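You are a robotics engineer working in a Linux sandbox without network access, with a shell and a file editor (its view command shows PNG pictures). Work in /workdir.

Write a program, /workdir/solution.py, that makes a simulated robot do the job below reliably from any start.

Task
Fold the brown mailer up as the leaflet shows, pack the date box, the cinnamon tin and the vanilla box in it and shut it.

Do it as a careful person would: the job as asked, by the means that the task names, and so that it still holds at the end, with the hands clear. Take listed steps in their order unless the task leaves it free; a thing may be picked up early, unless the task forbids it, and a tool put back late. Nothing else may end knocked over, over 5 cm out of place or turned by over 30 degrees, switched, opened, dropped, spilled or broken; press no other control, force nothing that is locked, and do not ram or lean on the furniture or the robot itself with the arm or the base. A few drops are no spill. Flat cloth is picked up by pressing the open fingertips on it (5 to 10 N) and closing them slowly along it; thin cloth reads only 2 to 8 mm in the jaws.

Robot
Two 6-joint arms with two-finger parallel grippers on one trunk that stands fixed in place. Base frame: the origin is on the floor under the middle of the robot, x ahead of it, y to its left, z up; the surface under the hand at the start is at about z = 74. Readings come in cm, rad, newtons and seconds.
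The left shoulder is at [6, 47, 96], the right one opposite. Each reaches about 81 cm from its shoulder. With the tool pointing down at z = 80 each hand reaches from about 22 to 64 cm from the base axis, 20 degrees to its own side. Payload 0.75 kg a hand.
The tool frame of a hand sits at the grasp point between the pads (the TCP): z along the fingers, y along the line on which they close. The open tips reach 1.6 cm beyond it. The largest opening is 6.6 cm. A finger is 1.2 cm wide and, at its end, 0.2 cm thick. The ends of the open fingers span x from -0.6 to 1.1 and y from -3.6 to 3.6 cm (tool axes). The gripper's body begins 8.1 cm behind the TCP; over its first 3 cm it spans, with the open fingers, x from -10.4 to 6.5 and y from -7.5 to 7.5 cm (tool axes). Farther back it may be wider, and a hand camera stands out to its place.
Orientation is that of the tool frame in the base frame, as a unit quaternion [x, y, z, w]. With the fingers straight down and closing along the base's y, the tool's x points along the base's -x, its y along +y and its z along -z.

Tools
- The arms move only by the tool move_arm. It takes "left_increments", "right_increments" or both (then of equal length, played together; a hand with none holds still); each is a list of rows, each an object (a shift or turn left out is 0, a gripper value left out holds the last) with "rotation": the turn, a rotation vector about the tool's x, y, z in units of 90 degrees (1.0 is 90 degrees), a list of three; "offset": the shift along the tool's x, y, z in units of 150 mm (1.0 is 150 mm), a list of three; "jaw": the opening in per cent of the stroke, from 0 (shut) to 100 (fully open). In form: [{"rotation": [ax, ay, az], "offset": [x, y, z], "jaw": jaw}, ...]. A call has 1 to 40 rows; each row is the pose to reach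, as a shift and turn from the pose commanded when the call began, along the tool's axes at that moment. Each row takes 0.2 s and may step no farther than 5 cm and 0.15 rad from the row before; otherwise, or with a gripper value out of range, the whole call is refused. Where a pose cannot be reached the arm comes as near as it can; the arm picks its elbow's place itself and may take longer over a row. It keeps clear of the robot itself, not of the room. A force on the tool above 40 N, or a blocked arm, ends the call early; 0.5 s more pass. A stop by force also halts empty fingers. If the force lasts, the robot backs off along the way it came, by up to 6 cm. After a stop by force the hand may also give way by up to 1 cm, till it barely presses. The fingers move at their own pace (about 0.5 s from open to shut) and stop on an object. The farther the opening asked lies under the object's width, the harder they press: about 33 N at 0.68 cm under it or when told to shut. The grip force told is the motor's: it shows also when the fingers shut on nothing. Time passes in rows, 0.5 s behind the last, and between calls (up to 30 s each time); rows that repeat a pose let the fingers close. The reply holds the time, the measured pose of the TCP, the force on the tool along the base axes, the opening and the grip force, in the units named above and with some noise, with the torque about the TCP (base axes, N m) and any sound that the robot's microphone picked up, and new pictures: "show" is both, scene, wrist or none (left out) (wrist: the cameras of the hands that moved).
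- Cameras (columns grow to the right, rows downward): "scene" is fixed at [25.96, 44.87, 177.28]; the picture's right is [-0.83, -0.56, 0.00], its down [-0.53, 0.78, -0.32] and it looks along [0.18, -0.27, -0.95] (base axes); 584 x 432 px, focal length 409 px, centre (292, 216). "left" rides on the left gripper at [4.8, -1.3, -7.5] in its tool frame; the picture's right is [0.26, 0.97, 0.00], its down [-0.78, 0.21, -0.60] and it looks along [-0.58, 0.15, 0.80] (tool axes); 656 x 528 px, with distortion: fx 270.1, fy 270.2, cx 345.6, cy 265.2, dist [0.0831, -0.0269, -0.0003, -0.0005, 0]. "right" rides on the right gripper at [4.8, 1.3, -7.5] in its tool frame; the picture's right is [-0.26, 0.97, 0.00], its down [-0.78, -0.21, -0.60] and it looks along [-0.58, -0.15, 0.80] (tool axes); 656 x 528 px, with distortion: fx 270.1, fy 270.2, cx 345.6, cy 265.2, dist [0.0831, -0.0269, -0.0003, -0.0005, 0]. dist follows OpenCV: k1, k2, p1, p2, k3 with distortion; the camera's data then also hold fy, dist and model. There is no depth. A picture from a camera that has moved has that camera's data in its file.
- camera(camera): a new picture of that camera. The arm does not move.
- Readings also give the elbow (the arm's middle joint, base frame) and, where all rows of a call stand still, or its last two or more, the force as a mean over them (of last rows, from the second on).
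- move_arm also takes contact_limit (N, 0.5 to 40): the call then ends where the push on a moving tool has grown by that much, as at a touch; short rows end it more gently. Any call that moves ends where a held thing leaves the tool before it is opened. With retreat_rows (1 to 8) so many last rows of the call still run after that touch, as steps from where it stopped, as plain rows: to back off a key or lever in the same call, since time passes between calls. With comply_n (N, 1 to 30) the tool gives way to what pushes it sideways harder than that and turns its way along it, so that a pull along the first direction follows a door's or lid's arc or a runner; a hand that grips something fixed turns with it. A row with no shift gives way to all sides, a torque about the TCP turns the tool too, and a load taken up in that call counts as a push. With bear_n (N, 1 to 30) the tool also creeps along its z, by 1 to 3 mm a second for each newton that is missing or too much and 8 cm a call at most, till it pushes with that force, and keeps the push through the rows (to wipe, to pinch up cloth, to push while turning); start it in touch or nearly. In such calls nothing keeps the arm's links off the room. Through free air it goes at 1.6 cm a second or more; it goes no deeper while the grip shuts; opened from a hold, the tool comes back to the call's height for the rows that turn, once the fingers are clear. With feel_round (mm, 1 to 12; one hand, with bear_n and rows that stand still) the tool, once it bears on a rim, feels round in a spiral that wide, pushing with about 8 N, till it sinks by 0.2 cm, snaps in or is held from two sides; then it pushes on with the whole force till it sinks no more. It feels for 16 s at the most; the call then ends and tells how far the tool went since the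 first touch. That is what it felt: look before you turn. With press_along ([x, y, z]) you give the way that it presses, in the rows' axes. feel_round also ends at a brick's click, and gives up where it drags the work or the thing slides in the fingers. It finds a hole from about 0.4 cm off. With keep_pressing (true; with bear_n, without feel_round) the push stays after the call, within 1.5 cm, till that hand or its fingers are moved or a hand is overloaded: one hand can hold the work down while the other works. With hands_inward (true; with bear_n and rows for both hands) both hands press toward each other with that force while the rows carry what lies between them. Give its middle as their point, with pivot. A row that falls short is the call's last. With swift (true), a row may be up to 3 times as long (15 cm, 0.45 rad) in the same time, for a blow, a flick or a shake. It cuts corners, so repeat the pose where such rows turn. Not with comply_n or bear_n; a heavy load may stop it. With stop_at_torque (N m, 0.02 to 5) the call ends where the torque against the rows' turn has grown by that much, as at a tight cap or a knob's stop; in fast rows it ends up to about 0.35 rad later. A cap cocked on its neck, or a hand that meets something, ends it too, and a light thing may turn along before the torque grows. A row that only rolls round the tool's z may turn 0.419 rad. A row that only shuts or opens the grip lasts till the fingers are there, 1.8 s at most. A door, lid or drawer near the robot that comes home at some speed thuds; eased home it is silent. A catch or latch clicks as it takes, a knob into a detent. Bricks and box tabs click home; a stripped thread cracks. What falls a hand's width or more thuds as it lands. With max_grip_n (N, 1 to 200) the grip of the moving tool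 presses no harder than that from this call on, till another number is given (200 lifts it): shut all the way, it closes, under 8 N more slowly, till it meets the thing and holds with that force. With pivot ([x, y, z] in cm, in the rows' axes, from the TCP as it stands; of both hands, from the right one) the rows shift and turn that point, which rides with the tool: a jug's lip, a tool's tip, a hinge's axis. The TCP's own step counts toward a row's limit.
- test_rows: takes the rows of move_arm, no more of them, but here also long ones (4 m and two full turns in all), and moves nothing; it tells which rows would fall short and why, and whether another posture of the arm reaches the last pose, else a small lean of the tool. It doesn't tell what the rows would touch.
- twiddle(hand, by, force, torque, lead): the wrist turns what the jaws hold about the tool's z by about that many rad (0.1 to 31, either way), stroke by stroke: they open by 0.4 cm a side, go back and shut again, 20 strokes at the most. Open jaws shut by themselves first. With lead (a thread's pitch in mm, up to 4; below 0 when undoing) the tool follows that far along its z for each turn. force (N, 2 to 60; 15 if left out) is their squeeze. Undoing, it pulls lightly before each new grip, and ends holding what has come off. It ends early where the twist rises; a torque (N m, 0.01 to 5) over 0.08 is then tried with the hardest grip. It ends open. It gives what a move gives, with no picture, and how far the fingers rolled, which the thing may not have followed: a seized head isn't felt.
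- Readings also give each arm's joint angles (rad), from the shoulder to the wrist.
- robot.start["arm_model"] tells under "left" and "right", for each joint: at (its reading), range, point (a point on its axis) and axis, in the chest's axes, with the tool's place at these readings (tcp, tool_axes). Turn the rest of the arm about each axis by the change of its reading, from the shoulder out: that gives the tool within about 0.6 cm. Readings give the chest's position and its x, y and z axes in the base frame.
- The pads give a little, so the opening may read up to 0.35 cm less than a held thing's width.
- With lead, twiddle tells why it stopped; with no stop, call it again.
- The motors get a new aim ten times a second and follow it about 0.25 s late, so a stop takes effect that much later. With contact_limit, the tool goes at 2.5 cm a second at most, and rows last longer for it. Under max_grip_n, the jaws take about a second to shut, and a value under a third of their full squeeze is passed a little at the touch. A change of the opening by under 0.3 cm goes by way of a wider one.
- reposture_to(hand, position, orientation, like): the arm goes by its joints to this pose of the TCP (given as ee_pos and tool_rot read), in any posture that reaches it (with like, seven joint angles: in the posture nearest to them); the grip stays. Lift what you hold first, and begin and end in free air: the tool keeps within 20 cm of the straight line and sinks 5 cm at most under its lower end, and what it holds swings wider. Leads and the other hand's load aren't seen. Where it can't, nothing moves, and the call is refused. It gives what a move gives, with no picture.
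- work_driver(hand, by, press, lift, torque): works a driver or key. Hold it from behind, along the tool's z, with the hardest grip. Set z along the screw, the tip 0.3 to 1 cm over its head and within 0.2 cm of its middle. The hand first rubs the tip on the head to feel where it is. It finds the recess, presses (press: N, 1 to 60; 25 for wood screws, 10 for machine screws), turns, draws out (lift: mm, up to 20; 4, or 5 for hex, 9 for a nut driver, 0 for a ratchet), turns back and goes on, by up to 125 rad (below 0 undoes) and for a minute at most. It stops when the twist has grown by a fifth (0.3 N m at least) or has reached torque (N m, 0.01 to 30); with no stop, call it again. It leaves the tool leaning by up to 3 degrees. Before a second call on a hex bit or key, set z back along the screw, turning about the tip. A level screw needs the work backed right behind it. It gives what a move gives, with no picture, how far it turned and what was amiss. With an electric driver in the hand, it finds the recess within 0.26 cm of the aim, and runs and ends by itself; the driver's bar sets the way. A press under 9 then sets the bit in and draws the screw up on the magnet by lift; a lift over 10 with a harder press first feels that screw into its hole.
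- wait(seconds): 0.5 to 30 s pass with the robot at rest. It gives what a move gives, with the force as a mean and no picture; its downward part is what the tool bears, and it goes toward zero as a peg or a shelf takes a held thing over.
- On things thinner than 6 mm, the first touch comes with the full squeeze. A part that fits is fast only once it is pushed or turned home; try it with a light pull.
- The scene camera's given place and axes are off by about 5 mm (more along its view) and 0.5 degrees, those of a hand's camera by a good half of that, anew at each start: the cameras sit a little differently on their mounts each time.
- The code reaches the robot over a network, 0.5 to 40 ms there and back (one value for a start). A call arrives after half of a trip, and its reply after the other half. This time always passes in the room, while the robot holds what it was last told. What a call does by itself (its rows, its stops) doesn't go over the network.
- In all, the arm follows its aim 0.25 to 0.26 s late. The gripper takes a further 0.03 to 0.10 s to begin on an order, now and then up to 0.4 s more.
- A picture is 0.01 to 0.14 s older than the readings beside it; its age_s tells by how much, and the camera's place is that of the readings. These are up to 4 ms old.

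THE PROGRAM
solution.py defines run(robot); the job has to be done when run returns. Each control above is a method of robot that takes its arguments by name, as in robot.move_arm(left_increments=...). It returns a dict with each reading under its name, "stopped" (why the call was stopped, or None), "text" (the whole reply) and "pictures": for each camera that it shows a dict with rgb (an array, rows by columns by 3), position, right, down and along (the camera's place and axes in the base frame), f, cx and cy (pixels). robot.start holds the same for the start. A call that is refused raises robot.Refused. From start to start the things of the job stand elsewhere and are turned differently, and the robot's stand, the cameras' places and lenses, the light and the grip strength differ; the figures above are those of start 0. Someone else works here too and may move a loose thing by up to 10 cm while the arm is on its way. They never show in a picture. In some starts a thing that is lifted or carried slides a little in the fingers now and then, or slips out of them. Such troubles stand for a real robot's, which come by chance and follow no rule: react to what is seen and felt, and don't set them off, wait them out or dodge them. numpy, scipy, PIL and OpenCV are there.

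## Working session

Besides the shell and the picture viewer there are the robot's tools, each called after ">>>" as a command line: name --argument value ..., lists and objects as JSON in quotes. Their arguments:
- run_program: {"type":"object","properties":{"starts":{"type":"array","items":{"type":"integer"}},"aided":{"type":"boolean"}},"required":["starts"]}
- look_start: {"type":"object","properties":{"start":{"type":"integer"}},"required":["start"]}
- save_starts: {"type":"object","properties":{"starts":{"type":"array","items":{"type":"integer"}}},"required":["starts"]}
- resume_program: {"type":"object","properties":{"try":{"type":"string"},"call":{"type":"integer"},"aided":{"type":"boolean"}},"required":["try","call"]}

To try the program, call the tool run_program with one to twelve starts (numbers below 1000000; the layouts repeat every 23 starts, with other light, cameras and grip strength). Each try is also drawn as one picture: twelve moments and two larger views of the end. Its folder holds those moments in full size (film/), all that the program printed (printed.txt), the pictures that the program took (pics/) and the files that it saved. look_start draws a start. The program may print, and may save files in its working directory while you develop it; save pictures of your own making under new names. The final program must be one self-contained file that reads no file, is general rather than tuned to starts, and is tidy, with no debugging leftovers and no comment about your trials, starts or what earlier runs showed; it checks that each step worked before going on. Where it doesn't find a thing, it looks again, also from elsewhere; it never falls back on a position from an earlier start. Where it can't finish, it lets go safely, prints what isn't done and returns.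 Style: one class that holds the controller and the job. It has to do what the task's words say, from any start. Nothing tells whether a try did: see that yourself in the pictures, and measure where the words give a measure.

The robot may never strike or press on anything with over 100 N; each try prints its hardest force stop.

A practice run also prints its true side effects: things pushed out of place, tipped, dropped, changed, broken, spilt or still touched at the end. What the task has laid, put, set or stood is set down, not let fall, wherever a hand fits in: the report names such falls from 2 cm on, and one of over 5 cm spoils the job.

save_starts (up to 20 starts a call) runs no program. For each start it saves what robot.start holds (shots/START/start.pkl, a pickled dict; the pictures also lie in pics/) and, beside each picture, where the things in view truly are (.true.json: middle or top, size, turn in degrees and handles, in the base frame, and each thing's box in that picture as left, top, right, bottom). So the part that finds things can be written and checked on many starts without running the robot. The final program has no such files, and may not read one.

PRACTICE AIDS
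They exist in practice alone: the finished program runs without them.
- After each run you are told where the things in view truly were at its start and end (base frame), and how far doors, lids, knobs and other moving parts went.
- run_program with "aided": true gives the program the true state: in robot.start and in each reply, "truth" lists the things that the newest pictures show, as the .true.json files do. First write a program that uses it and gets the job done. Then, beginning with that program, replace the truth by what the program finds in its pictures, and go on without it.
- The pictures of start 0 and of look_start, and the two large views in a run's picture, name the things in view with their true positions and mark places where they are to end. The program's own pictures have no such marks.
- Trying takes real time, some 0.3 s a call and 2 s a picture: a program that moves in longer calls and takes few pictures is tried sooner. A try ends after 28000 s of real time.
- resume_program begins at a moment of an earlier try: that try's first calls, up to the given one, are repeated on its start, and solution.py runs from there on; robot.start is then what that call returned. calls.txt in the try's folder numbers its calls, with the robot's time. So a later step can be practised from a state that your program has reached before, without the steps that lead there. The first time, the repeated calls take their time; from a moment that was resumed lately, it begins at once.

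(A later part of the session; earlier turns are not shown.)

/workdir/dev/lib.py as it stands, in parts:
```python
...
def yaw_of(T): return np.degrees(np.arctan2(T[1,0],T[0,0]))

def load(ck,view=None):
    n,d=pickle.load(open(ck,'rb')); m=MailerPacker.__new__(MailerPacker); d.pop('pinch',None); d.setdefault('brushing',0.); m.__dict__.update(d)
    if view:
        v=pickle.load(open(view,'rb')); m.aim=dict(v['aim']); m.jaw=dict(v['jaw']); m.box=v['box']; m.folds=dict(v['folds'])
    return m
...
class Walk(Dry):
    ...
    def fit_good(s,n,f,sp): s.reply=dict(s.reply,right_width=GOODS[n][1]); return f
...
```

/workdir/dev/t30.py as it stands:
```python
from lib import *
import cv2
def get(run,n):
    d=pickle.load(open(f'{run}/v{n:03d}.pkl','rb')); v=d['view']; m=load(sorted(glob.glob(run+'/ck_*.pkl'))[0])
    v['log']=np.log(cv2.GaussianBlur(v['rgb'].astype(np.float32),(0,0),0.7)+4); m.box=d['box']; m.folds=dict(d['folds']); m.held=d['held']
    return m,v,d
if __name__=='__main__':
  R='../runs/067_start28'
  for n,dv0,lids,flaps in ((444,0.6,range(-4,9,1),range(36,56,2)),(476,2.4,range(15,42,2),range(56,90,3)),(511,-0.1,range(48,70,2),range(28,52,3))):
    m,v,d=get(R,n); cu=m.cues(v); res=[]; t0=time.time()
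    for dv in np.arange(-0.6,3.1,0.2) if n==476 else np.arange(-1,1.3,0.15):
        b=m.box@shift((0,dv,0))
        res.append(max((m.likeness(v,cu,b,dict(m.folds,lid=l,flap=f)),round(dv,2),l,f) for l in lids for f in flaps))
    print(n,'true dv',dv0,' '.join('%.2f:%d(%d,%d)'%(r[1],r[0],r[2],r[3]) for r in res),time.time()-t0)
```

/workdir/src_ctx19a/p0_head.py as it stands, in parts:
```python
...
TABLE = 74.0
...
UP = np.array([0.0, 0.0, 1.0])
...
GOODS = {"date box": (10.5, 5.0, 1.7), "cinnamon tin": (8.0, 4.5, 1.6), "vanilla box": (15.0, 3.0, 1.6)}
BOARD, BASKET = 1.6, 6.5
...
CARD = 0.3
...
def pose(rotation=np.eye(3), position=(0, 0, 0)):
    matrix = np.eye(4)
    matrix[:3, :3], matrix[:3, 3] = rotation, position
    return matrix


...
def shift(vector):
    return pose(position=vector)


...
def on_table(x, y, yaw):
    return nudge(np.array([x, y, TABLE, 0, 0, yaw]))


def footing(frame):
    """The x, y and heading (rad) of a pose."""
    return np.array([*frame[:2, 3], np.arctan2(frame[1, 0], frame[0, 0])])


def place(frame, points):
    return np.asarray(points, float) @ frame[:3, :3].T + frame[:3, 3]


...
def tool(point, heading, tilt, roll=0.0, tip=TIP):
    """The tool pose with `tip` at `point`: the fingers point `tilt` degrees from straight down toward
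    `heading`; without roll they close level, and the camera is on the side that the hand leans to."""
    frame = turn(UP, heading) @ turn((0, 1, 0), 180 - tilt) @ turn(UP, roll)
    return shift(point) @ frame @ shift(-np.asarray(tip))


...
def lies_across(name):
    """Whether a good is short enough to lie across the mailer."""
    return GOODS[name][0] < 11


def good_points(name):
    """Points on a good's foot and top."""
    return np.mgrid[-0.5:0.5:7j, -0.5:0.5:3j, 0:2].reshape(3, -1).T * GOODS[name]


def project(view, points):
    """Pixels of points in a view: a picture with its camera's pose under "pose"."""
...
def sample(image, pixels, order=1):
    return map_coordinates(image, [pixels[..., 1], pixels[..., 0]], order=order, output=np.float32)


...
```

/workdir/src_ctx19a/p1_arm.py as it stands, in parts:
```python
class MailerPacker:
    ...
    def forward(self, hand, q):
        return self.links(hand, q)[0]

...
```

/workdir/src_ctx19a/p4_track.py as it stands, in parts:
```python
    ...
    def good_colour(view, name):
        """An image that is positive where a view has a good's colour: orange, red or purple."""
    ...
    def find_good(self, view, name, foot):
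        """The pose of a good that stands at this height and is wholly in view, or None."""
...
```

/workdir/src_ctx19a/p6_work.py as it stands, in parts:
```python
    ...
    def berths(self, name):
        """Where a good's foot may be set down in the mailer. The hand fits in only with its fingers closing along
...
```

```bash
cd /workdir; cp solution.py dev/final_086.py; for r in 246 251 252 245; do echo $r; ls runs/086_start$r/pics | grep png | tail -32 | tr '\n' ' '; echo; done; ls runs/086_start251; cat $(ls runs/086_start251/pics/*right.json | tail -1); cat dev/mont.py
```

```text
246
482_scene.png 487_scene.png 497_scene.png 498_scene.png 499_scene.png 503_scene.png 509_scene.png 519_scene.png 520_scene.png 521_scene.png 525_scene.png 531_scene.png 541_scene.png 542_scene.png 543_scene.png 547_scene.png 553_scene.png 563_scene.png 564_scene.png 565_scene.png 569_scene.png 575_scene.png 585_scene.png 586_scene.png 587_scene.png 591_scene.png 597_scene.png 607_scene.png 608_scene.png 609_scene.png 613_scene.png 619_scene.png 
251
404_scene.png 405_scene.png 409_right.png 418_right.png 423_right.png 428_scene.png 429_scene.png 433_right.png 441_scene.png 442_scene.png 443_scene.png 447_right.png 455_scene.png 456_scene.png 457_scene.png 461_right.png 469_scene.png 470_scene.png 471_scene.png 475_right.png 483_scene.png 484_scene.png 485_scene.png 489_right.png 497_scene.png 498_scene.png 499_scene.png 503_right.png 511_scene.png 512_scene.png 513_scene.png 517_right.png 
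252
416_scene.png 417_scene.png 421_right.png 430_right.png 435_right.png 440_scene.png 441_scene.png 445_right.png 453_scene.png 454_scene.png 455_scene.png 459_right.png 467_scene.png 468_scene.png 469_scene.png 473_right.png 481_scene.png 482_scene.png 483_scene.png 487_right.png 495_scene.png 496_scene.png 497_scene.png 501_right.png 509_scene.png 510_scene.png 511_scene.png 515_right.png 523_scene.png 524_scene.png 525_scene.png 529_right.png 
245
350_scene.png 355_scene.png 359_scene.png 360_scene.png 373_scene.png 375_scene.png 383_scene.png 384_scene.png 387_right.png 397_right.png 402_right.png 407_scene.png 408_scene.png 412_right.png 421_right.png 426_right.png 431_scene.png 432_scene.png 437_right.png 449_scene.png 450_scene.png 451_scene.png 456_right.png 463_right.png 468_right.png 473_scene.png 479_scene.png 492_scene.png 496_scene.png 502_scene.png 507_scene.png 522_scene.png 
calls.txt
film
film.png
pics
printed.txt
solution.py
{"position": [31.56, -20.73, 93.67], "right": [0.6262, 0.7794, -0.0199], "down": [0.6293, -0.4901, 0.6032], "along": [0.4604, -0.3901, -0.7974], "f": 270.1, "cx": 345.6, "cy": 265.2, "fy": 270.2, "dist": [0.0831, -0.0269, -0.0003, -0.0005, 0], "model": "radial", "age_s": 0.044}import sys, cv2, numpy as np
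def mont(files,out,cols=3,scale=1.0,rot=False,gain=1.0):
    ims=[]
    for f in files:
        im=cv2.imread(f) if isinstance(f,str) else f
        if rot: im=im[::-1,::-1].copy()
        if gain!=1: im=(255*(im/255.)**(1/gain)).astype(np.uint8)
        im=cv2.resize(im,None,fx=scale,fy=scale,interpolation=cv2.INTER_AREA if scale<1 else cv2.INTER_CUBIC)
        if isinstance(f,str): cv2.putText(im,f.split('/')[-1][:-4],(5,18),0,0.55,(0,255,255),1)
        ims.append(im)
    H=max(i.shape[0] for i in ims);W=max(i.shape[1] for i in ims)
    rows=(len(ims)+cols-1)//cols
    M=np.zeros((rows*H,cols*W,3),np.uint8)
    for k,i in enumerate(ims): M[k//cols*H:k//cols*H+i.shape[0],k%cols*W:k%cols*W+i.shape[1]]=i
    cv2.imwrite(out,M)
if __name__=='__main__':
    mont(sys.argv[3:],'dev/v.png',int(sys.argv[1]),float(sys.argv[2]))
```

```bash
cd /workdir; R=runs/086_start; python3 dev/mont.py 3 0.7 ${R}251/pics/433_right.png ${R}252/pics/445_right.png ${R}245/pics/437_right.png ${R}246/pics/482_scene.png ${R}246/pics/487_scene.png ${R}246/pics/509_scene.png; ls ${R}252/pics | grep right.png | tr '\n' ' '
```

```text
000_right.png 047_right.png 050_right.png 052_right.png 055_right.png 059_right.png 061_right.png 066_right.png 380_right.png 389_right.png 394_right.png 404_right.png 421_right.png 430_right.png 435_right.png 445_right.png 459_right.png 473_right.png 487_right.png 501_right.png 515_right.png 529_right.png 
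```

View /workdir/dev/v.png

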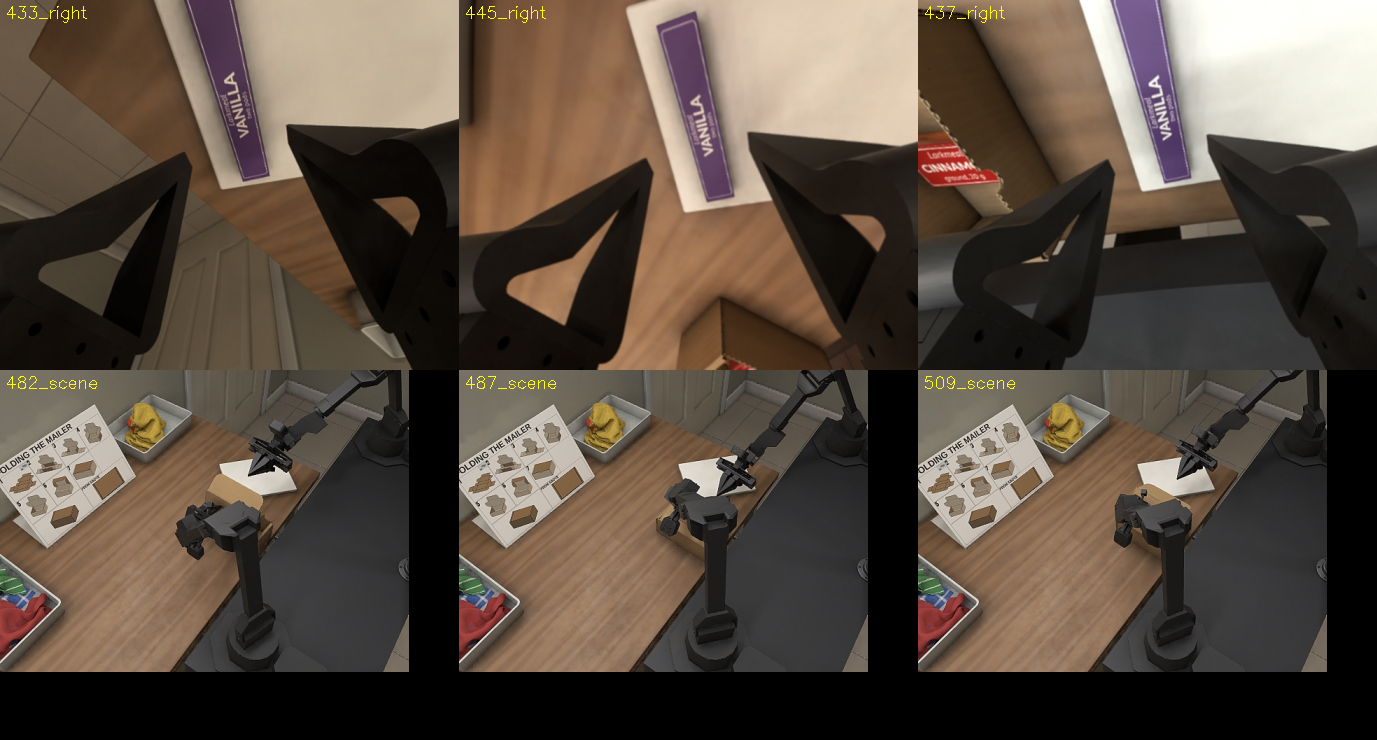

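```bash
cd /workdir; grep -n "def look" -A22 src/p2_see.py; grep -n "def calibrate" -A50 src/p3_way.py; cd dev; cat > x5.py <<'EOF'
from lib import *
import cv2
def lg(f): 
    rgb=cv2.imread(f)[...,::-1]; return rgb,np.log(cv2.GaussianBlur(rgb.astype(np.float32),(0,0),0.7)+4)
for run in sorted(glob.glob('../runs/086_*')):
    fs=[f for f in sorted(glob.glob(run+'/pics/*_right.png')) if int(f.split('/')[-1][:3])>300]
    o=run[-3:]; best=None
    for f in fs:
        rgb,L=lg(f); r,g,b=np.moveaxis(L,-1,0); white=g>np.percentile(g,93)
        pur=(g-b<-0.05)&(r-g>0.1)&(L.max(2)>3.9)
        if best is None and pur.sum()>4000 and len([x for x in fs if x<f])>=6: best=1; o+=' %s white r%.2f y%.2f  purple r%.2f y%.2f'%(f.split('/')[-1][:3],np.median((r-g)[white]),np.median((g-b)[white]),np.median((r-g)[pur]),np.median((g-b)[pur])); fi=np.s_[330:400,520:600]; o+=' finger r%.2f y%.2f'%(np.mean((r-g)[fi]),np.mean((g-b)[fi]))
    rgb,L=lg(run+'/pics/000_scene.png'); r,g,b=np.moveaxis(L,-1,0); white=g>np.percentile(g,96)
    print(o,' scene white r%.2f y%.2f'%(np.median((r-g)[white]),np.median((g-b)[white])))
EOF
python3 x5.py
```

```text
3:    def look(self, camera):
4-        """A new picture, with its camera's calibrated pose."""
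5-        view = dict(self.robot.camera(camera=camera)["pictures"][camera], camera=camera)
6-        view["given"] = pose(np.c_[view["right"], view["down"], view["along"]], view["position"])
7-        if camera in HANDS:
8-            view["readings"] = self.joints(camera) - self.zero[camera]
9-            view["given"] = np.linalg.inv(self.forward(camera, view["readings"])) @ view["given"]
10-        view["log"] = np.log(cv2.GaussianBlur(view["rgb"].astype(np.float32), (0, 0), 0.7) + 4)
11-        return self.posed(view)
12-
13-    def posed(self, view):
14-        """A view with its camera's pose as the calibration has it."""
15-        camera = view["camera"]
16-        frame = view["given"] @ nudge(self.mount[camera])
17-        if camera in HANDS:
18-            frame = self.forward(camera, view["readings"] + self.zero[camera]) @ frame
19-        return dict(view, pose=frame)
20-
21-    @staticmethod
22-    def card_shade(view, brown_spots):
23-        """An image in which card is higher than the table, and the mask of where it is one or the other."""
24-        red, green, blue = np.moveaxis(view["log"], -1, 0)
25-        hue, warmth = 0.7 * (green - blue) - (red - green), red - blue
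179:    def calibrate(self):
180-        """Learns where hands and cameras truly are from pictures of the flat blank."""
181-        stations = ((0, 0, 16, 4), (75, 20, 12, 8), (0, 25, 12, 14), (-75, 35, 10, 0), (-70, 0, 16, 12),
182-                    (0, -15, 12, -3), (90, 45, 12, 2))
183-        for hand in HANDS:
184-            self.move(hand, jaw=STROKE)
185-            self.park(hand)
186-        sightings, fingers = [self.find_blank()], []
187-        for hand in HANDS:
188-            views = []
189-            for roll, tilt, height, v in stations:
190-                try:
191-                    self.approach(hand, self.viewpoints(hand, place(self.box, (0, v, 0)), roll, tilt, height))
192-                except RuntimeError:
193-                    continue
194-                views.append(self.look(hand))
195-                yaw = footing(self.box)[2]
196-                frame = self.search_blank(views[-1], self.box[:2, 3], 8, yaw + np.radians(np.arange(-12, 13, 2)))
197-                match = self.fit_blank(views[-1], frame, np.array([1, 1, 1, 0.05, 0.05, 0.05]))[1]
198-                if len(match[0]) > 60:
199-                    sightings.append((views[-1], match))
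200-            require(len(views) > 2, f"the {hand} hand cannot get over the blank")
201-            fingers.append((views[0], self.match_fingers(views)))
202-            self.park(hand)
203-        before = self.box
204-        sightings.append(self.find_blank())
205-        require(np.abs(place(self.box - before, PANEL_POINTS["lid"])).max() < 0.5, "the blank has been moved")
206-        require(self.adjust(sightings, fingers) < 1.2, "the cameras do not agree")
207-        self.find_fixtures(self.posed(sightings[-1][0]))
208-        self.find_goods()
209-
232 464 white r-0.00 y0.04  purple r0.22 y-0.41 finger r0.08 y0.13  scene white r0.02 y0.04
234 458 white r0.02 y0.04  purple r0.25 y-0.41 finger r0.09 y0.14  scene white r0.00 y0.01
239 469 white r0.04 y0.09  purple r0.28 y-0.39 finger r0.13 y0.20  scene white r0.04 y0.08
242 476 white r0.05 y0.10  purple r0.28 y-0.36 finger r0.15 y0.22  scene white r0.03 y0.08
244 444 white r0.00 y0.07  purple r0.32 y-0.35 finger r0.19 y0.28  scene white r-0.01 y0.08
245 437 white r0.00 y0.03  purple r0.24 y-0.42 finger r0.07 y0.11  scene white r0.05 y0.07
246 432 white r0.09 y0.09  purple r0.33 y-0.39 finger r0.21 y0.16  scene white r0.04 y0.05
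247 437 white r0.03 y0.01  purple r0.26 y-0.45 finger r0.13 y0.08  scene white r-0.01 y0.00
248 436 white r0.00 y0.04  purple r0.22 y-0.42 finger r0.06 y0.13  scene white r0.02 y0.07
250 442 white r0.01 y0.03  purple r0.23 y-0.44 finger r0.07 y0.07  scene white r0.01 y0.01
251 433 white r0.09 y0.14  purple r0.36 y-0.36 finger r0.20 y0.23  scene white r0.06 y0.12
252 445 white r0.09 y0.12  purple r0.35 y-0.36 finger r0.20 y0.25  scene white r0.03 y0.07
```

```bash
cd /workdir/dev; grep -n "^GOODS" -A3 ../src/p0_head.py; grep -n "def taking_plans" -B22 -A40 ../src/p6_work.py; cat > pv.py <<'EOF'
from lib import *
import cv2
def pic(f):
    v=json.load(open(f[:-4]+'.json')); v['rgb']=cv2.imread(f)[...,::-1].copy(); v['camera']=f.split('_')[-1][:-4]
    v['given']=v['pose']=pose(np.c_[v["right"], v["down"], v["along"]], v["position"]); v['log']=np.log(cv2.GaussianBlur(v['rgb'].astype(np.float32),(0,0),0.7)+4); return v
EOF
cat > x5.py <<'EOF'
from pv import *
m=load('../runs/083_start119/ck_s4.pkl'); ims=[]
for r,s,h,t in ((251,429,433,(35.0,-23.8,157)),(252,441,445,(57.4,-17.4,-48)),(245,432,437,(35,-9.1,4))):
    v=pic(f'../runs/086_start{r}/pics/{s}_scene.png'); g=m.find_good(v,'vanilla box',TABLE+BOARD); print(r,g[:3,3],yaw_of(g),t)
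    c=project(v,g[:3,3]).astype(int); a=v['rgb'][c[1]-50:c[1]+50,c[0]-50:c[0]+50]; k=(m.good_colour(v,'vanilla box')>0)[c[1]-50:c[1]+50,c[0]-50:c[0]+50]
    w=pic(f'../runs/086_start{r}/pics/{h}_right.png'); mk=m.good_colour(w,'vanilla box')>0.12
    m.look=lambda c:w; T=shift(BOARD*UP)@on_table(t[0],t[1],np.radians(t[2])); f=m.fit_good('vanilla box',g,(0.6,0.6,0,0,0,0.08)); print('   hand',None if f is None else (f[:3,3],yaw_of(f),np.abs(place(f-g,good_points('vanilla box'))).max()))
    im=w['rgb'].copy(); im[mk]=(0,200,0)
    for F,col in ((g,(255,255,0)),(f,(255,0,0))):
        if F is not None: cv2.polylines(im,[cv2.convexHull(np.int32(project(w,place(F,good_points('vanilla box')))))],True,col,1)
    ims.append(np.hstack([cv2.resize(a,(300,300)),cv2.resize(np.uint8(k[...,None]*[255,255,255]),(300,300),interpolation=0),im[:300,180:480]]))
cv2.imwrite('v.png',np.vstack(ims)[...,::-1])
EOF
python3 x5.py
```

```text
46:GOODS = {"date box": (10.5, 5.0, 1.7), "cinnamon tin": (8.0, 4.5, 1.6), "vanilla box": (15.0, 3.0, 1.6)}
47-BOARD, BASKET = 1.6, 6.5
48-
49-# Where the mailer stands (x, y, heading) for each part of the work.
137-                   "touch": [f"{side} {name}" for name in SIDE_PANELS if name != "wing"]}
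138-
139-    def berths(self, name):
140-        """Where a good's foot may be set down in the mailer. The hand fits in only with its fingers closing along
141-        the mailer, so the wide goods lie across; the long one lies along on top, and is leaned to get it there."""
142-        length, width, _ = GOODS[name]
143-        height = CARD + sum(GOODS[other][2] for other in self.packed)
144-        if lies_across(name):
145-            spots = [shift((0, 0.3 + part * (11.2 - length), height)) @ turn(UP, 90) for part in (0, -0.2, -0.45, 0.2)]
146-        else:
147-            leaning = turn((1, 0, 0), 20, (0, -width / 2, 0))
148-            spots = [shift((u, v, height)) @ leaning for u in (0, 0.5, -0.5) for v in (0, -0.5, 0.5)]
149-        return [self.box @ spot @ turn(UP, flip) for spot in spots for flip in (0, 180)]
150-
151-    def setting_plans(self, name, in_hand):
152-        """Ways to set a good down in the mailer, given its pose in the tool's frame."""
153-        for berth in self.berths(name):
154-            setting = berth @ np.linalg.inv(in_hand)
155-            over = shift((TABLE + 10 - berth[2, 3]) * UP) @ setting
156-            way = shift(-7 * self.box[:3, 1]) @ over, over, shift(UP) @ setting, setting
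157-            yield {"steps": [(frame, GOODS[name][1] + 0.6, {}) for frame in way]}
158-
159:    def taking_plans(self, name):
160-        """Ways to take a good from where it lies, in a grip with which it can be set down in the mailer."""
161-        opening = min(GOODS[name][1] + 2.4, STROKE)
162-        grips = ((25, 0.9), (25, 0), (30, 0.9), (20, 0)) if lies_across(name) else ((0, 0), (12, 0), (24, 0))
163-        for tilt, ahead in grips:
164-            grip = tool((ahead, 0, 0.55), 0, tilt, 180)
165-            if next(self.vetted("right", self.setting_plans(name, np.linalg.inv(grip)), margin=0.1), None):
166-                for flip in (0, 180):
167-                    taking = self.goods[name] @ turn(UP, flip) @ grip
168-                    yield {"steps": [(shift(rise * UP) @ taking, opening, {}) for rise in (8.5, 2.5, 0)],
169-                           "in hand": np.linalg.inv(grip)}
170-
171-    def closing_states(self):
172-        """The lid is pushed a little and the flap is bent in; then the lid comes down, with the flap well behind the
173-        front wall. A lid that has been down before is pushed farther, or it would not back the flap."""
174-        lids = (*np.linspace(np.interp(self.folds["lid"], (0, 25, 35), (7, 40, 49)), 50, 7), 55, 60, 66, 74, 82, 90)
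175-        flaps = np.interp(lids, (7, 50, 58, 66, 74, 90), (106, 124, 124, 114, 106, 90))
176-        bending = np.linspace((lids[0], self.folds["flap"]), (lids[0], flaps[0]), 5)[:-1]
177-        return [{"lid": lid, "flap": flap} for lid, flap in (*bending, *zip(lids, flaps))]
178-
179-    def lid_plans(self, states):
180-        """Ways to push the lid down through states."""
181-        first = 70 - 0.5 * max(states[0]["lid"] - 7, 0)
182-        facings = [((heading, first, roll), (heading, 20, roll)) for heading in (-90, -80, -100) for roll in (180, 0)]
183-        return self.push_plans("lid", (0, 22.5), states, facings, 2.0, 2.5, also=["flap"], jaw=5)
184-
185-    def tuck_plans(self, states):
186-        """Ways to bend the flap down with a level finger laid over its edge, to keep it bent with the fingertip and to
187-        guide it down behind the front wall."""
188-        slopes = np.radians([min(state["lid"] + state["flap"], 100) for state in states])
189-        spots = np.c_[np.zeros(14), 32.2 - 2.1 * np.sin(slopes) + 0.8 * np.cos(slopes) - np.r_[np.zeros(12), 0.5, 1.1]]
190-        tilts = np.interp([state["lid"] for state in states], (7, 36), (88, 72))
191-        for heading, roll, less in itertools.product((85, 70), (0, 180), (0, 8)):
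192-            facings = np.c_[np.full(14, heading), tilts - less, np.full(14, roll)]
193-            yield from self.push_plans("flap", spots, states, [facings], 2.0)
194-
195-    def squaring_plans(self):
196-        """Ways to push the front wall upright from outside."""
197-        facings = [[facing] for facing in itertools.product((90, 70), (60, 50, 70), (0, 180))]
198-        states = [{"front": angle} for angle in (82, 87, 91)]
199-        return self.push_plans("front", (3, -11.8), states, facings, 3.0, also=["lid", "flap"])
251 [ 35.12 -23.45  75.6 ] 156.8014144897461 (35.0, -23.8, 157)
   hand None
252 [ 56.4  -17.28  75.6 ] 131.87788772583008 (57.4, -17.4, -48)
   hand None
245 [35.84 -9.02 75.6 ] 4.085601806640625 (35, -9.1, 4)
   hand (array([35.01, -8.94, 75.6 ]), np.float64(1.2437311427917417), np.float64(0.9219862899862681))
```

View /workdir/dev/v.png

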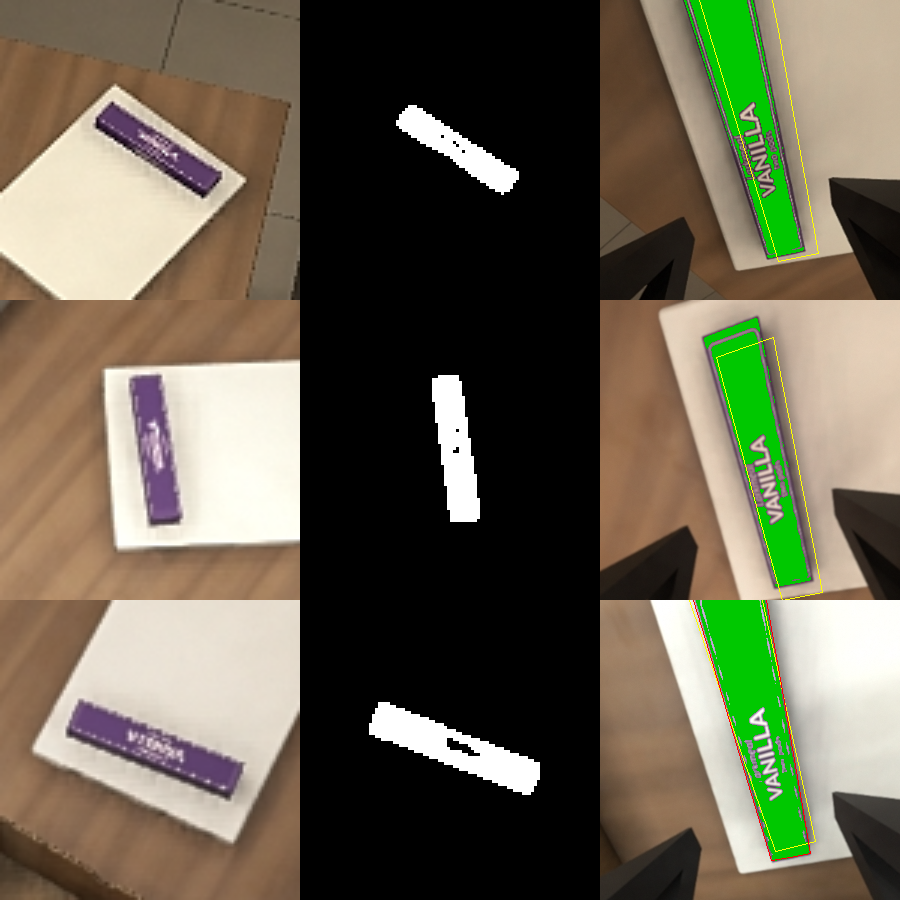

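```bash
cd /workdir; R=runs/086_start; ls ${R}252/pics | grep png | sed -n '/^39/,/^42/p' | tr '\n' ' '; cd dev; cat > x6.py <<'EOF'
from pv import *
m=load('../runs/083_start119/ck_s4.pkl')
for r,name,ns in ((245,'vanilla box',(432,449,451)),(252,'cinnamon tin',(400,415,417))):
    for n in ns:
        f=f'../runs/086_start{r}/pics/{n}_scene.png'
        if os.path.exists(f): g=m.find_good(pic(f),name,TABLE+BOARD); print(r,n,None if g is None else (g[:3,3],yaw_of(g)))
EOF
python3 x6.py; cd ..; grep -n "" ${R}245/calls.txt | sed -n '400,418p' | cut -c1-120 | tr '\n' ';'; grep -h gripped runs/083*/log.txt | awk '{print $NF}' | tr '\n' ' '
```

```text
394_right.png 399_scene.png 400_scene.png 404_right.png 415_scene.png 416_scene.png 417_scene.png 421_right.png 245 432 (array([35.84, -9.02, 75.6 ]), np.float64(4.085601806640625))
245 449 (array([ 36.99, -15.41,  75.6 ]), np.float64(16.294042587280273))
245 451 (array([ 36.99, -15.42,  75.6 ]), np.float64(16.220191955566406))
252 400 (array([ 50.3 , -21.97,  75.6 ]), np.float64(128.15724563598633))
252 415 (array([ 45.97, -24.75,  75.6 ]), np.float64(122.90521240234374))
252 417 (array([ 45.96, -24.76,  75.6 ]), np.float64(123.69006347656249))
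400:400 680.3 s reposture_to;401:401 680.3 s camera;402:402 681.5 s move_arm;403:403 683.1 s move_arm;404:404 684.8 s move_arm;405:405 685.7 s move_arm;406:406 687.5 s move_arm;407:407 688.8 s reposture_to;408:408 690.1 s reposture_to;409:409 691.4 s reposture_to;410:410 692.5 s move_arm;411:411 694.0 s move_arm;412:412 695.0 s reposture_to;413:413 695.1 s camera;414:414 696.3 s camera;415:415 696.4 s camera;416:416 697.6 s move_arm;417:417 699.0 s reposture_to;418:418 700.4 s reposture_to;4.91 4.38 2.85 4.91 4.38 2.81 4.93 4.38 2.73 4.91 4.42 2.83 2.85 4.89 4.36 2.81 0.0 2.79 4.89 4.4 2.81 4.93 4.39 2.86 4.91 4.35 2.82 4.89 0.0 4.38 2.81 4.89 4.35 2.81 4.91 4.39 2.75 
```

```bash
cd /workdir/dev; cat > gs.py <<'EOF'
# stress test of fit_good: gs.py part
from pv import *
from t30 import get
from multiprocessing import Pool
SP={'take':(0.6,0.6,0,0,0,0.08),'set_down':(0.6,0.1,0.2,0,0.08,0.02),'check_packed':(1,1,0,0,0,0.15)}
def alter(v,r,y,gain,blur):
    im=v['rgb'].astype(np.float32)
    if blur: im=cv2.GaussianBlur(im,(0,0),blur)
    im=np.uint8(np.clip(im*gain*np.exp([r,0,-y]),0,255)); return dict(v,rgb=im,log=np.log(cv2.GaussianBlur(im.astype(np.float32),(0,0),0.7)+4))
ALT=[(0,0,1,0),(0.08,0.1,0.85,0.8),(-0.08,-0.08,1.15,0.8),(0.08,-0.06,1,0),(-0.06,0.09,0.75,0.5)]
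def one(run):
    out=[]
    for f in sorted(glob.glob(run+'/v*.pkl')):
        n=int(f[-7:-4])
        if n<300: continue
        d=pickle.load(open(f,'rb'))
        if d['view']['camera']!='right' or d['tag'] not in SP: continue
        m,v,d=get(run,n); m.packed=d['packed']; name=list(GOODS)[len(m.packed)]; tag=d['tag']
        if tag=='take': prior=d['goods'][name]
        elif tag=='check_packed': prior=shift((CARD+sum(GOODS[o][2] for o in m.packed))*UP)@on_table(*footing(m.berths(name)[0]))
        else: prior=m.forward('right',d['aim']['right'])@np.linalg.inv(tool((0.9*lies_across(name),0,0.55),0,25*lies_across(name),180))
        ref=None; row=[]
        for a in ALT:
            w=alter(v,*a); m.look=lambda c:w
            def tr(fr,ev,arg):
                if fr.f_code.co_name=='fit_good' and ev=='return': L=fr.f_locals; m._f=L['frame']; s=L['seen']; m._q=(s>0).sum()/max((s!=0).sum(),1)
            sys.setprofile(tr); g=m.fit_good(name,prior,SP[tag]); sys.setprofile(None)
            if ref is None: ref=m._f
            row.append((m._q,np.abs(place(m._f-ref,good_points(name))).max(),g is None))
        # a good that is not there
        other={'date box':'cinnamon tin','cinnamon tin':'vanilla box','vanilla box':'date box'}[name]; neg=[]
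        for a in ALT[:2]+ALT[3:4]:
            w=alter(v,*a); m.look=lambda c:w
            sys.setprofile(tr); g=m.fit_good(name,prior@shift((0,GOODS[name][1]+4.5,0)),SP[tag]); sys.setprofile(None); neg.append(m._q)
        out.append((run[-3:],n,tag,name,row,max(neg)))
    return out
if __name__=='__main__':
    R=sum(Pool(2).map(one,sorted(glob.glob('../runs/083_*'))),[])
    for tag in SP:
        for name in GOODS:
            S=[r for r in R if r[2]==tag and r[3]==name]; A=np.array([r[4] for r in S],float)
            print(tag[:5],name[:5],len(S),'minq',A[...,0].min(0),'maxd',A[...,1].max(0),'none',A[...,2].sum(0).astype(int),'neg',np.sort([r[5] for r in S])[-3:])
EOF
export OMP_NUM_THREADS=1; time python3 gs.py
```

```text
take date  11 minq [0.95 0.96 0.52 0.95 0.63] maxd [0.   0.12 0.64 0.07 0.34] none [0 0 3 0 2] neg [0. 0. 0.]
take cinna 12 minq [0.95 0.93 0.61 0.95 0.69] maxd [0.   0.1  0.58 0.11 0.32] none [0 0 4 0 1] neg [0. 0. 0.]
take vanil 15 minq [0.74 0.65 0.75 0.92 0.66] maxd [0.   0.5  0.37 0.32 0.51] none [ 1 13  0  0 12] neg [0. 0. 0.]
set_d date  11 minq [0.99 0.99 0.99 0.99 0.99] maxd [0.   0.47 0.12 0.24 0.31] none [0 0 0 0 0] neg [0. 0. 0.]
set_d cinna 11 minq [0.96 0.97 0.97 0.96 0.98] maxd [0.   3.86 4.15 3.87 3.67] none [0 0 0 0 0] neg [0. 0. 0.]
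set_d vanil 11 minq [0.97 0.86 0.98 0.99 0.89] maxd [0.   1.19 1.29 1.29 2.1 ] none [0 0 0 0 0] neg [0.   0.   0.91]
check date  11 minq [0.98 0.98 0.74 0.97 0.92] maxd [0.   0.13 0.3  0.13 0.37] none [0 0 1 0 0] neg [0.   0.   0.41]
check cinna 11 minq [0.96 0.95 0.96 0.98 0.73] maxd [0.   0.17 0.12 0.26 1.99] none [0 0 0 0 4] neg [0. 0. 0.]
check vanil 11 minq [0.81 0.69 0.94 0.89 0.72] maxd [0.   0.65 0.52 0.4  1.21] none [0 3 0 0 1] neg [0.   0.   0.66]
real	0m46.289s
user	1m22.831s
sys	0m2.350s
```

```bash
cd /workdir/dev; cat > x7.py <<'EOF'
from pv import *
from t30 import get
from gs import SP
def ry(v,P):
    c=np.median([sample(v['log'][...,k],project(v,P)) for k in range(3)],axis=1); return np.array([c[0]-c[1],c[1]-c[2]])
for run in sorted(glob.glob('../runs/083_*'))+sorted(glob.glob('../runs/079_*'))[:6]:
    card=[];o=''
    for f in sorted(glob.glob(run+'/v*.pkl')):
        n=int(f[-7:-4])
        if 70<n<300: continue
        d=pickle.load(open(f,'rb'))
        if d['view']['camera']!='right': continue
        m,v,d=get(run,n)
        if n<70:
            P=place(m.box,np.array([(u,w,0.3) for u in range(-8,9,2) for w in range(-10,25,2)])); px=project(v,P); ok=(px[:,0]>20)&(px[:,0]<630)&(px[:,1]>10)&(px[:,1]<180); card.append(ry(v,P[ok]))
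        elif d['tag']=='take':
            name=list(GOODS)[len(d['packed'])]; m.look=lambda c:v; g=m.fit_good(name,d['goods'][name],SP['take'])
            if g is None or name[:4] in o: continue
            L,W,H=GOODS[name]; P=place(g,np.array([(u*L,w*W,H) for u in np.linspace(-.45,.45,19) for w in np.linspace(-.4,.4,9)])); px=project(v,P); o+=' %s %s'%(name[:4],ry(v,P[px[:,1]>2])-np.median(card,0))
    print(run[-3:],'card',np.median(card,0),np.std(card,0),o)
EOF
python3 x7.py; grep -n "learn_tints" -B22 -A3 ../src/p2_see.py | head -60; grep -n "def sample" -A6 ../src/p0_head.py
```

```text
115 card [nan nan] [nan nan]  date [nan nan] cinn [nan nan] vani [nan nan]
116 card [nan nan] [nan nan]  date [nan nan] cinn [nan nan] vani [nan nan]
118 card [nan nan] [nan nan]  date [nan nan] cinn [nan nan] vani [nan nan]
119 card [nan nan] [nan nan] 
120 card [nan nan] [nan nan]  date [nan nan] cinn [nan nan] vani [nan nan]
121 card [nan nan] [nan nan]  date [nan nan] cinn [nan nan] vani [nan nan]
122 card [nan nan] [nan nan]  date [nan nan] cinn [nan nan] vani [nan nan]
123 card [nan nan] [nan nan]  date [nan nan] cinn [nan nan] vani [nan nan]
125 card [nan nan] [nan nan]  date [nan nan] cinn [nan nan] vani [nan nan]
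126 card [nan nan] [nan nan]  date [nan nan] cinn [nan nan] vani [nan nan]
128 card [nan nan] [nan nan]  date [nan nan] cinn [nan nan] vani [nan nan]
134 card [nan nan] [nan nan]  date [nan nan] cinn [nan nan] vani [nan nan]
101 card [nan nan] [nan nan]  date [nan nan] cinn [nan nan] vani [nan nan]
t81 card [nan nan] [nan nan]  date [nan nan] cinn [nan nan] vani [nan nan]
t83 card [nan nan] [nan nan] 
t84 card [nan nan] [nan nan]  date [nan nan] cinn [nan nan] vani [nan nan]
t85 card [nan nan] [nan nan]  date [nan nan] cinn [nan nan] vani [nan nan]
t86 card [nan nan] [nan nan]  date [nan nan] cinn [nan nan] vani [nan nan]
85-        """Refines where the flat blank lies as this view has it. Returns that pose and the matched edges."""
86-        points, normals = self.blank_edges()
87-        shade, brown = self.card_shade(view, place(frame, points * 0.6))
88-        scale = view["f"] / np.linalg.norm(view["pose"][:3, 3] - frame[:3, 3])
89-        local = dict(view, pose=np.linalg.inv(frame) @ view["pose"])
90-        change = np.zeros(6)
91-        for reach in (1.6, 1.1, 0.7, 0.4, 0.3):
92-            reach = max(round(reach * scale), 3)
93-            moved = dict(view, pose=np.linalg.inv(nudge(change * freedom)) @ local["pose"])
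94-            match = self.match_edges(moved, shade, brown, points, normals, reach, 0.04)
95-            change = least_squares(lambda x: np.r_[self.misses(local, match, nudge(x * freedom)), x], change,
96-                                   loss="cauchy", f_scale=max(reach / 5, 0.7)).x
97-        good = np.abs(self.misses(local, match, nudge(change * freedom))) < 1.5
98-        return frame @ nudge(change * freedom), tuple(part[good] for part in match)
99-
100-    def find_blank(self):
101-        """Finds the flat blank in the scene camera's picture."""
102-        view = self.look("scene")
103-        frame = self.search_blank(view, (42, 15), 32, np.radians(np.arange(0, 360, 4)))
104-        frame, match = self.fit_blank(view, frame, np.array([1, 1, 0, 0, 0, 0.1]))
105-        require(len(match[0]) >= 70, "the blank is not to be seen")
106-        self.box = frame
107:        self.learn_tints(view)
108-        return view, match
109-
110-    def match_fingers(self, views):
269:def sample(image, pixels, order=1):
270-    return map_coordinates(image, [pixels[..., 1], pixels[..., 0]], order=order, output=np.float32)
271-
272-
273-def outlines_of(mask):
274-    return cv2.findContours(mask, cv2.RETR_EXTERNAL, cv2.CHAIN_APPROX_NONE)[0]
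275-
numpy/_core/fromnumeric.py:3860: RuntimeWarning: Mean of empty slice.
  return _methods._mean(a, axis=axis, dtype=dtype,
numpy/_core/_methods.py:136: RuntimeWarning: invalid value encountered in divide
  ret = um.true_divide(
```

```bash
cd /workdir/dev; sed -i 's/np.median(card,0)/np.nanmedian(card,0)/g; s/np.std(card,0)/np.nanstd(card,0)/' x7.py; python3 x7.py 2>/dev/null; grep -n "def match_edges" -A24 ../src/p2_see.py | tail -8; sed -n 21,36p ../src/p2_see.py
```

```text
115 card [0.13 0.23] [0. 0.]  date [0.38 0.19] cinn [ 0.25 -0.24] vani [ 0.07 -0.64]
116 card [0.17 0.28] [0.01 0.01]  date [0.35 0.2 ] cinn [ 0.47 -0.22] vani [ 0.1  -0.71]
118 card [0.13 0.22] [0.07 0.12]  date [0.39 0.23] cinn [ 0.42 -0.23] vani [ 0.09 -0.66]
119 card [0.2  0.27] [0.01 0.01] 
120 card [0.17 0.31] [0.   0.01]  date [0.37 0.23] cinn [ 0.28 -0.27] vani [ 0.09 -0.69]
121 card [0.19 0.29] [0.   0.01]  date [0.37 0.24] cinn [ 0.43 -0.24] vani [ 0.1  -0.69]
122 card [0.2 0.3] [0.03 0.06]  date [0.35 0.28] cinn [ 0.44 -0.23] vani [ 0.13 -0.72]
123 card [0.16 0.26] [0.01 0.01]  date [0.39 0.21] cinn [ 0.3  -0.25] vani [ 0.08 -0.66]
125 card [0.18 0.31] [0.   0.01]  date [0.4  0.28] cinn [ 0.38 -0.23] vani [ 0.12 -0.71]
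126 card [0.12 0.21] [0.   0.01]  date [0.38 0.19] cinn [ 0.28 -0.25] vani [ 0.08 -0.64]
128 card [0.2  0.32] [0.   0.01]  date [0.41 0.24] cinn [ 0.33 -0.24] vani [ 0.12 -0.71]
134 card [0.21 0.31] [0.   0.01]  date [0.37 0.27] cinn [ 0.57 -0.22] vani [ 0.12 -0.73]
101 card [0.21 0.32] [0. 0.]  date [0.42 0.32] cinn [ 0.64 -0.21] vani [ 0.08 -0.65]
t81 card [0.19 0.26] [0.   0.01]  date [0.36 0.22] cinn [ 0.35 -0.23] vani [ 0.11 -0.69]
t83 card [0.14 0.21] [0.   0.01] 
t84 card [0.18 0.31] [0.   0.01]  date [0.4  0.24] cinn [ 0.33 -0.23] vani [ 0.08 -0.65]
t85 card [0.2 0.3] [0.   0.01]  date [0.39 0.34] cinn [ 0.6  -0.23] vani [ 0.11 -0.7 ]
t86 card [0.16 0.29] [0.   0.01]  date [0.38 0.25] cinn [ 0.4  -0.26] vani [ 0.09 -0.7 ]
50-    @staticmethod
51-    def misses(view, match, moved=np.eye(4)):
52-        """By how many pixels the model's edges miss those that they were matched with."""
53-        points, pixels, across = match
54-        return ((project(view, place(moved, points)) - pixels) * across).sum(1)
55-
56-    @staticmethod
57-    def blank_edges(step=0.6):
    @staticmethod
    def card_shade(view, brown_spots):
        """An image in which card is higher than the table, and the mask of where it is one or the other."""
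        red, green, blue = np.moveaxis(view["log"], -1, 0)
        hue, warmth = 0.7 * (green - blue) - (red - green), red - blue
        pixels = project(view, brown_spots)
        values = np.array([sample(image, pixels, 0) for image in (hue, warmth, green)])
        usual = np.median(values[:, (values[1] > 0.15) & (values[2] > 3.9)], axis=1)
        brown = (np.abs(hue - usual[0]) < 0.17) & (np.abs(warmth - usual[1]) < 0.27) & (green > usual[2] - 0.8)
        return hue + 0.12 * green, brown

    @staticmethod
    def match_edges(view, shade, usable, points, normals, reach, least):
        """Searches across the model's edges for the steepest fall of `shade`. Returns the points that found
        one, the pixels of those falls and the edges' normals in the picture."""
        pixels = project(view, points)
```

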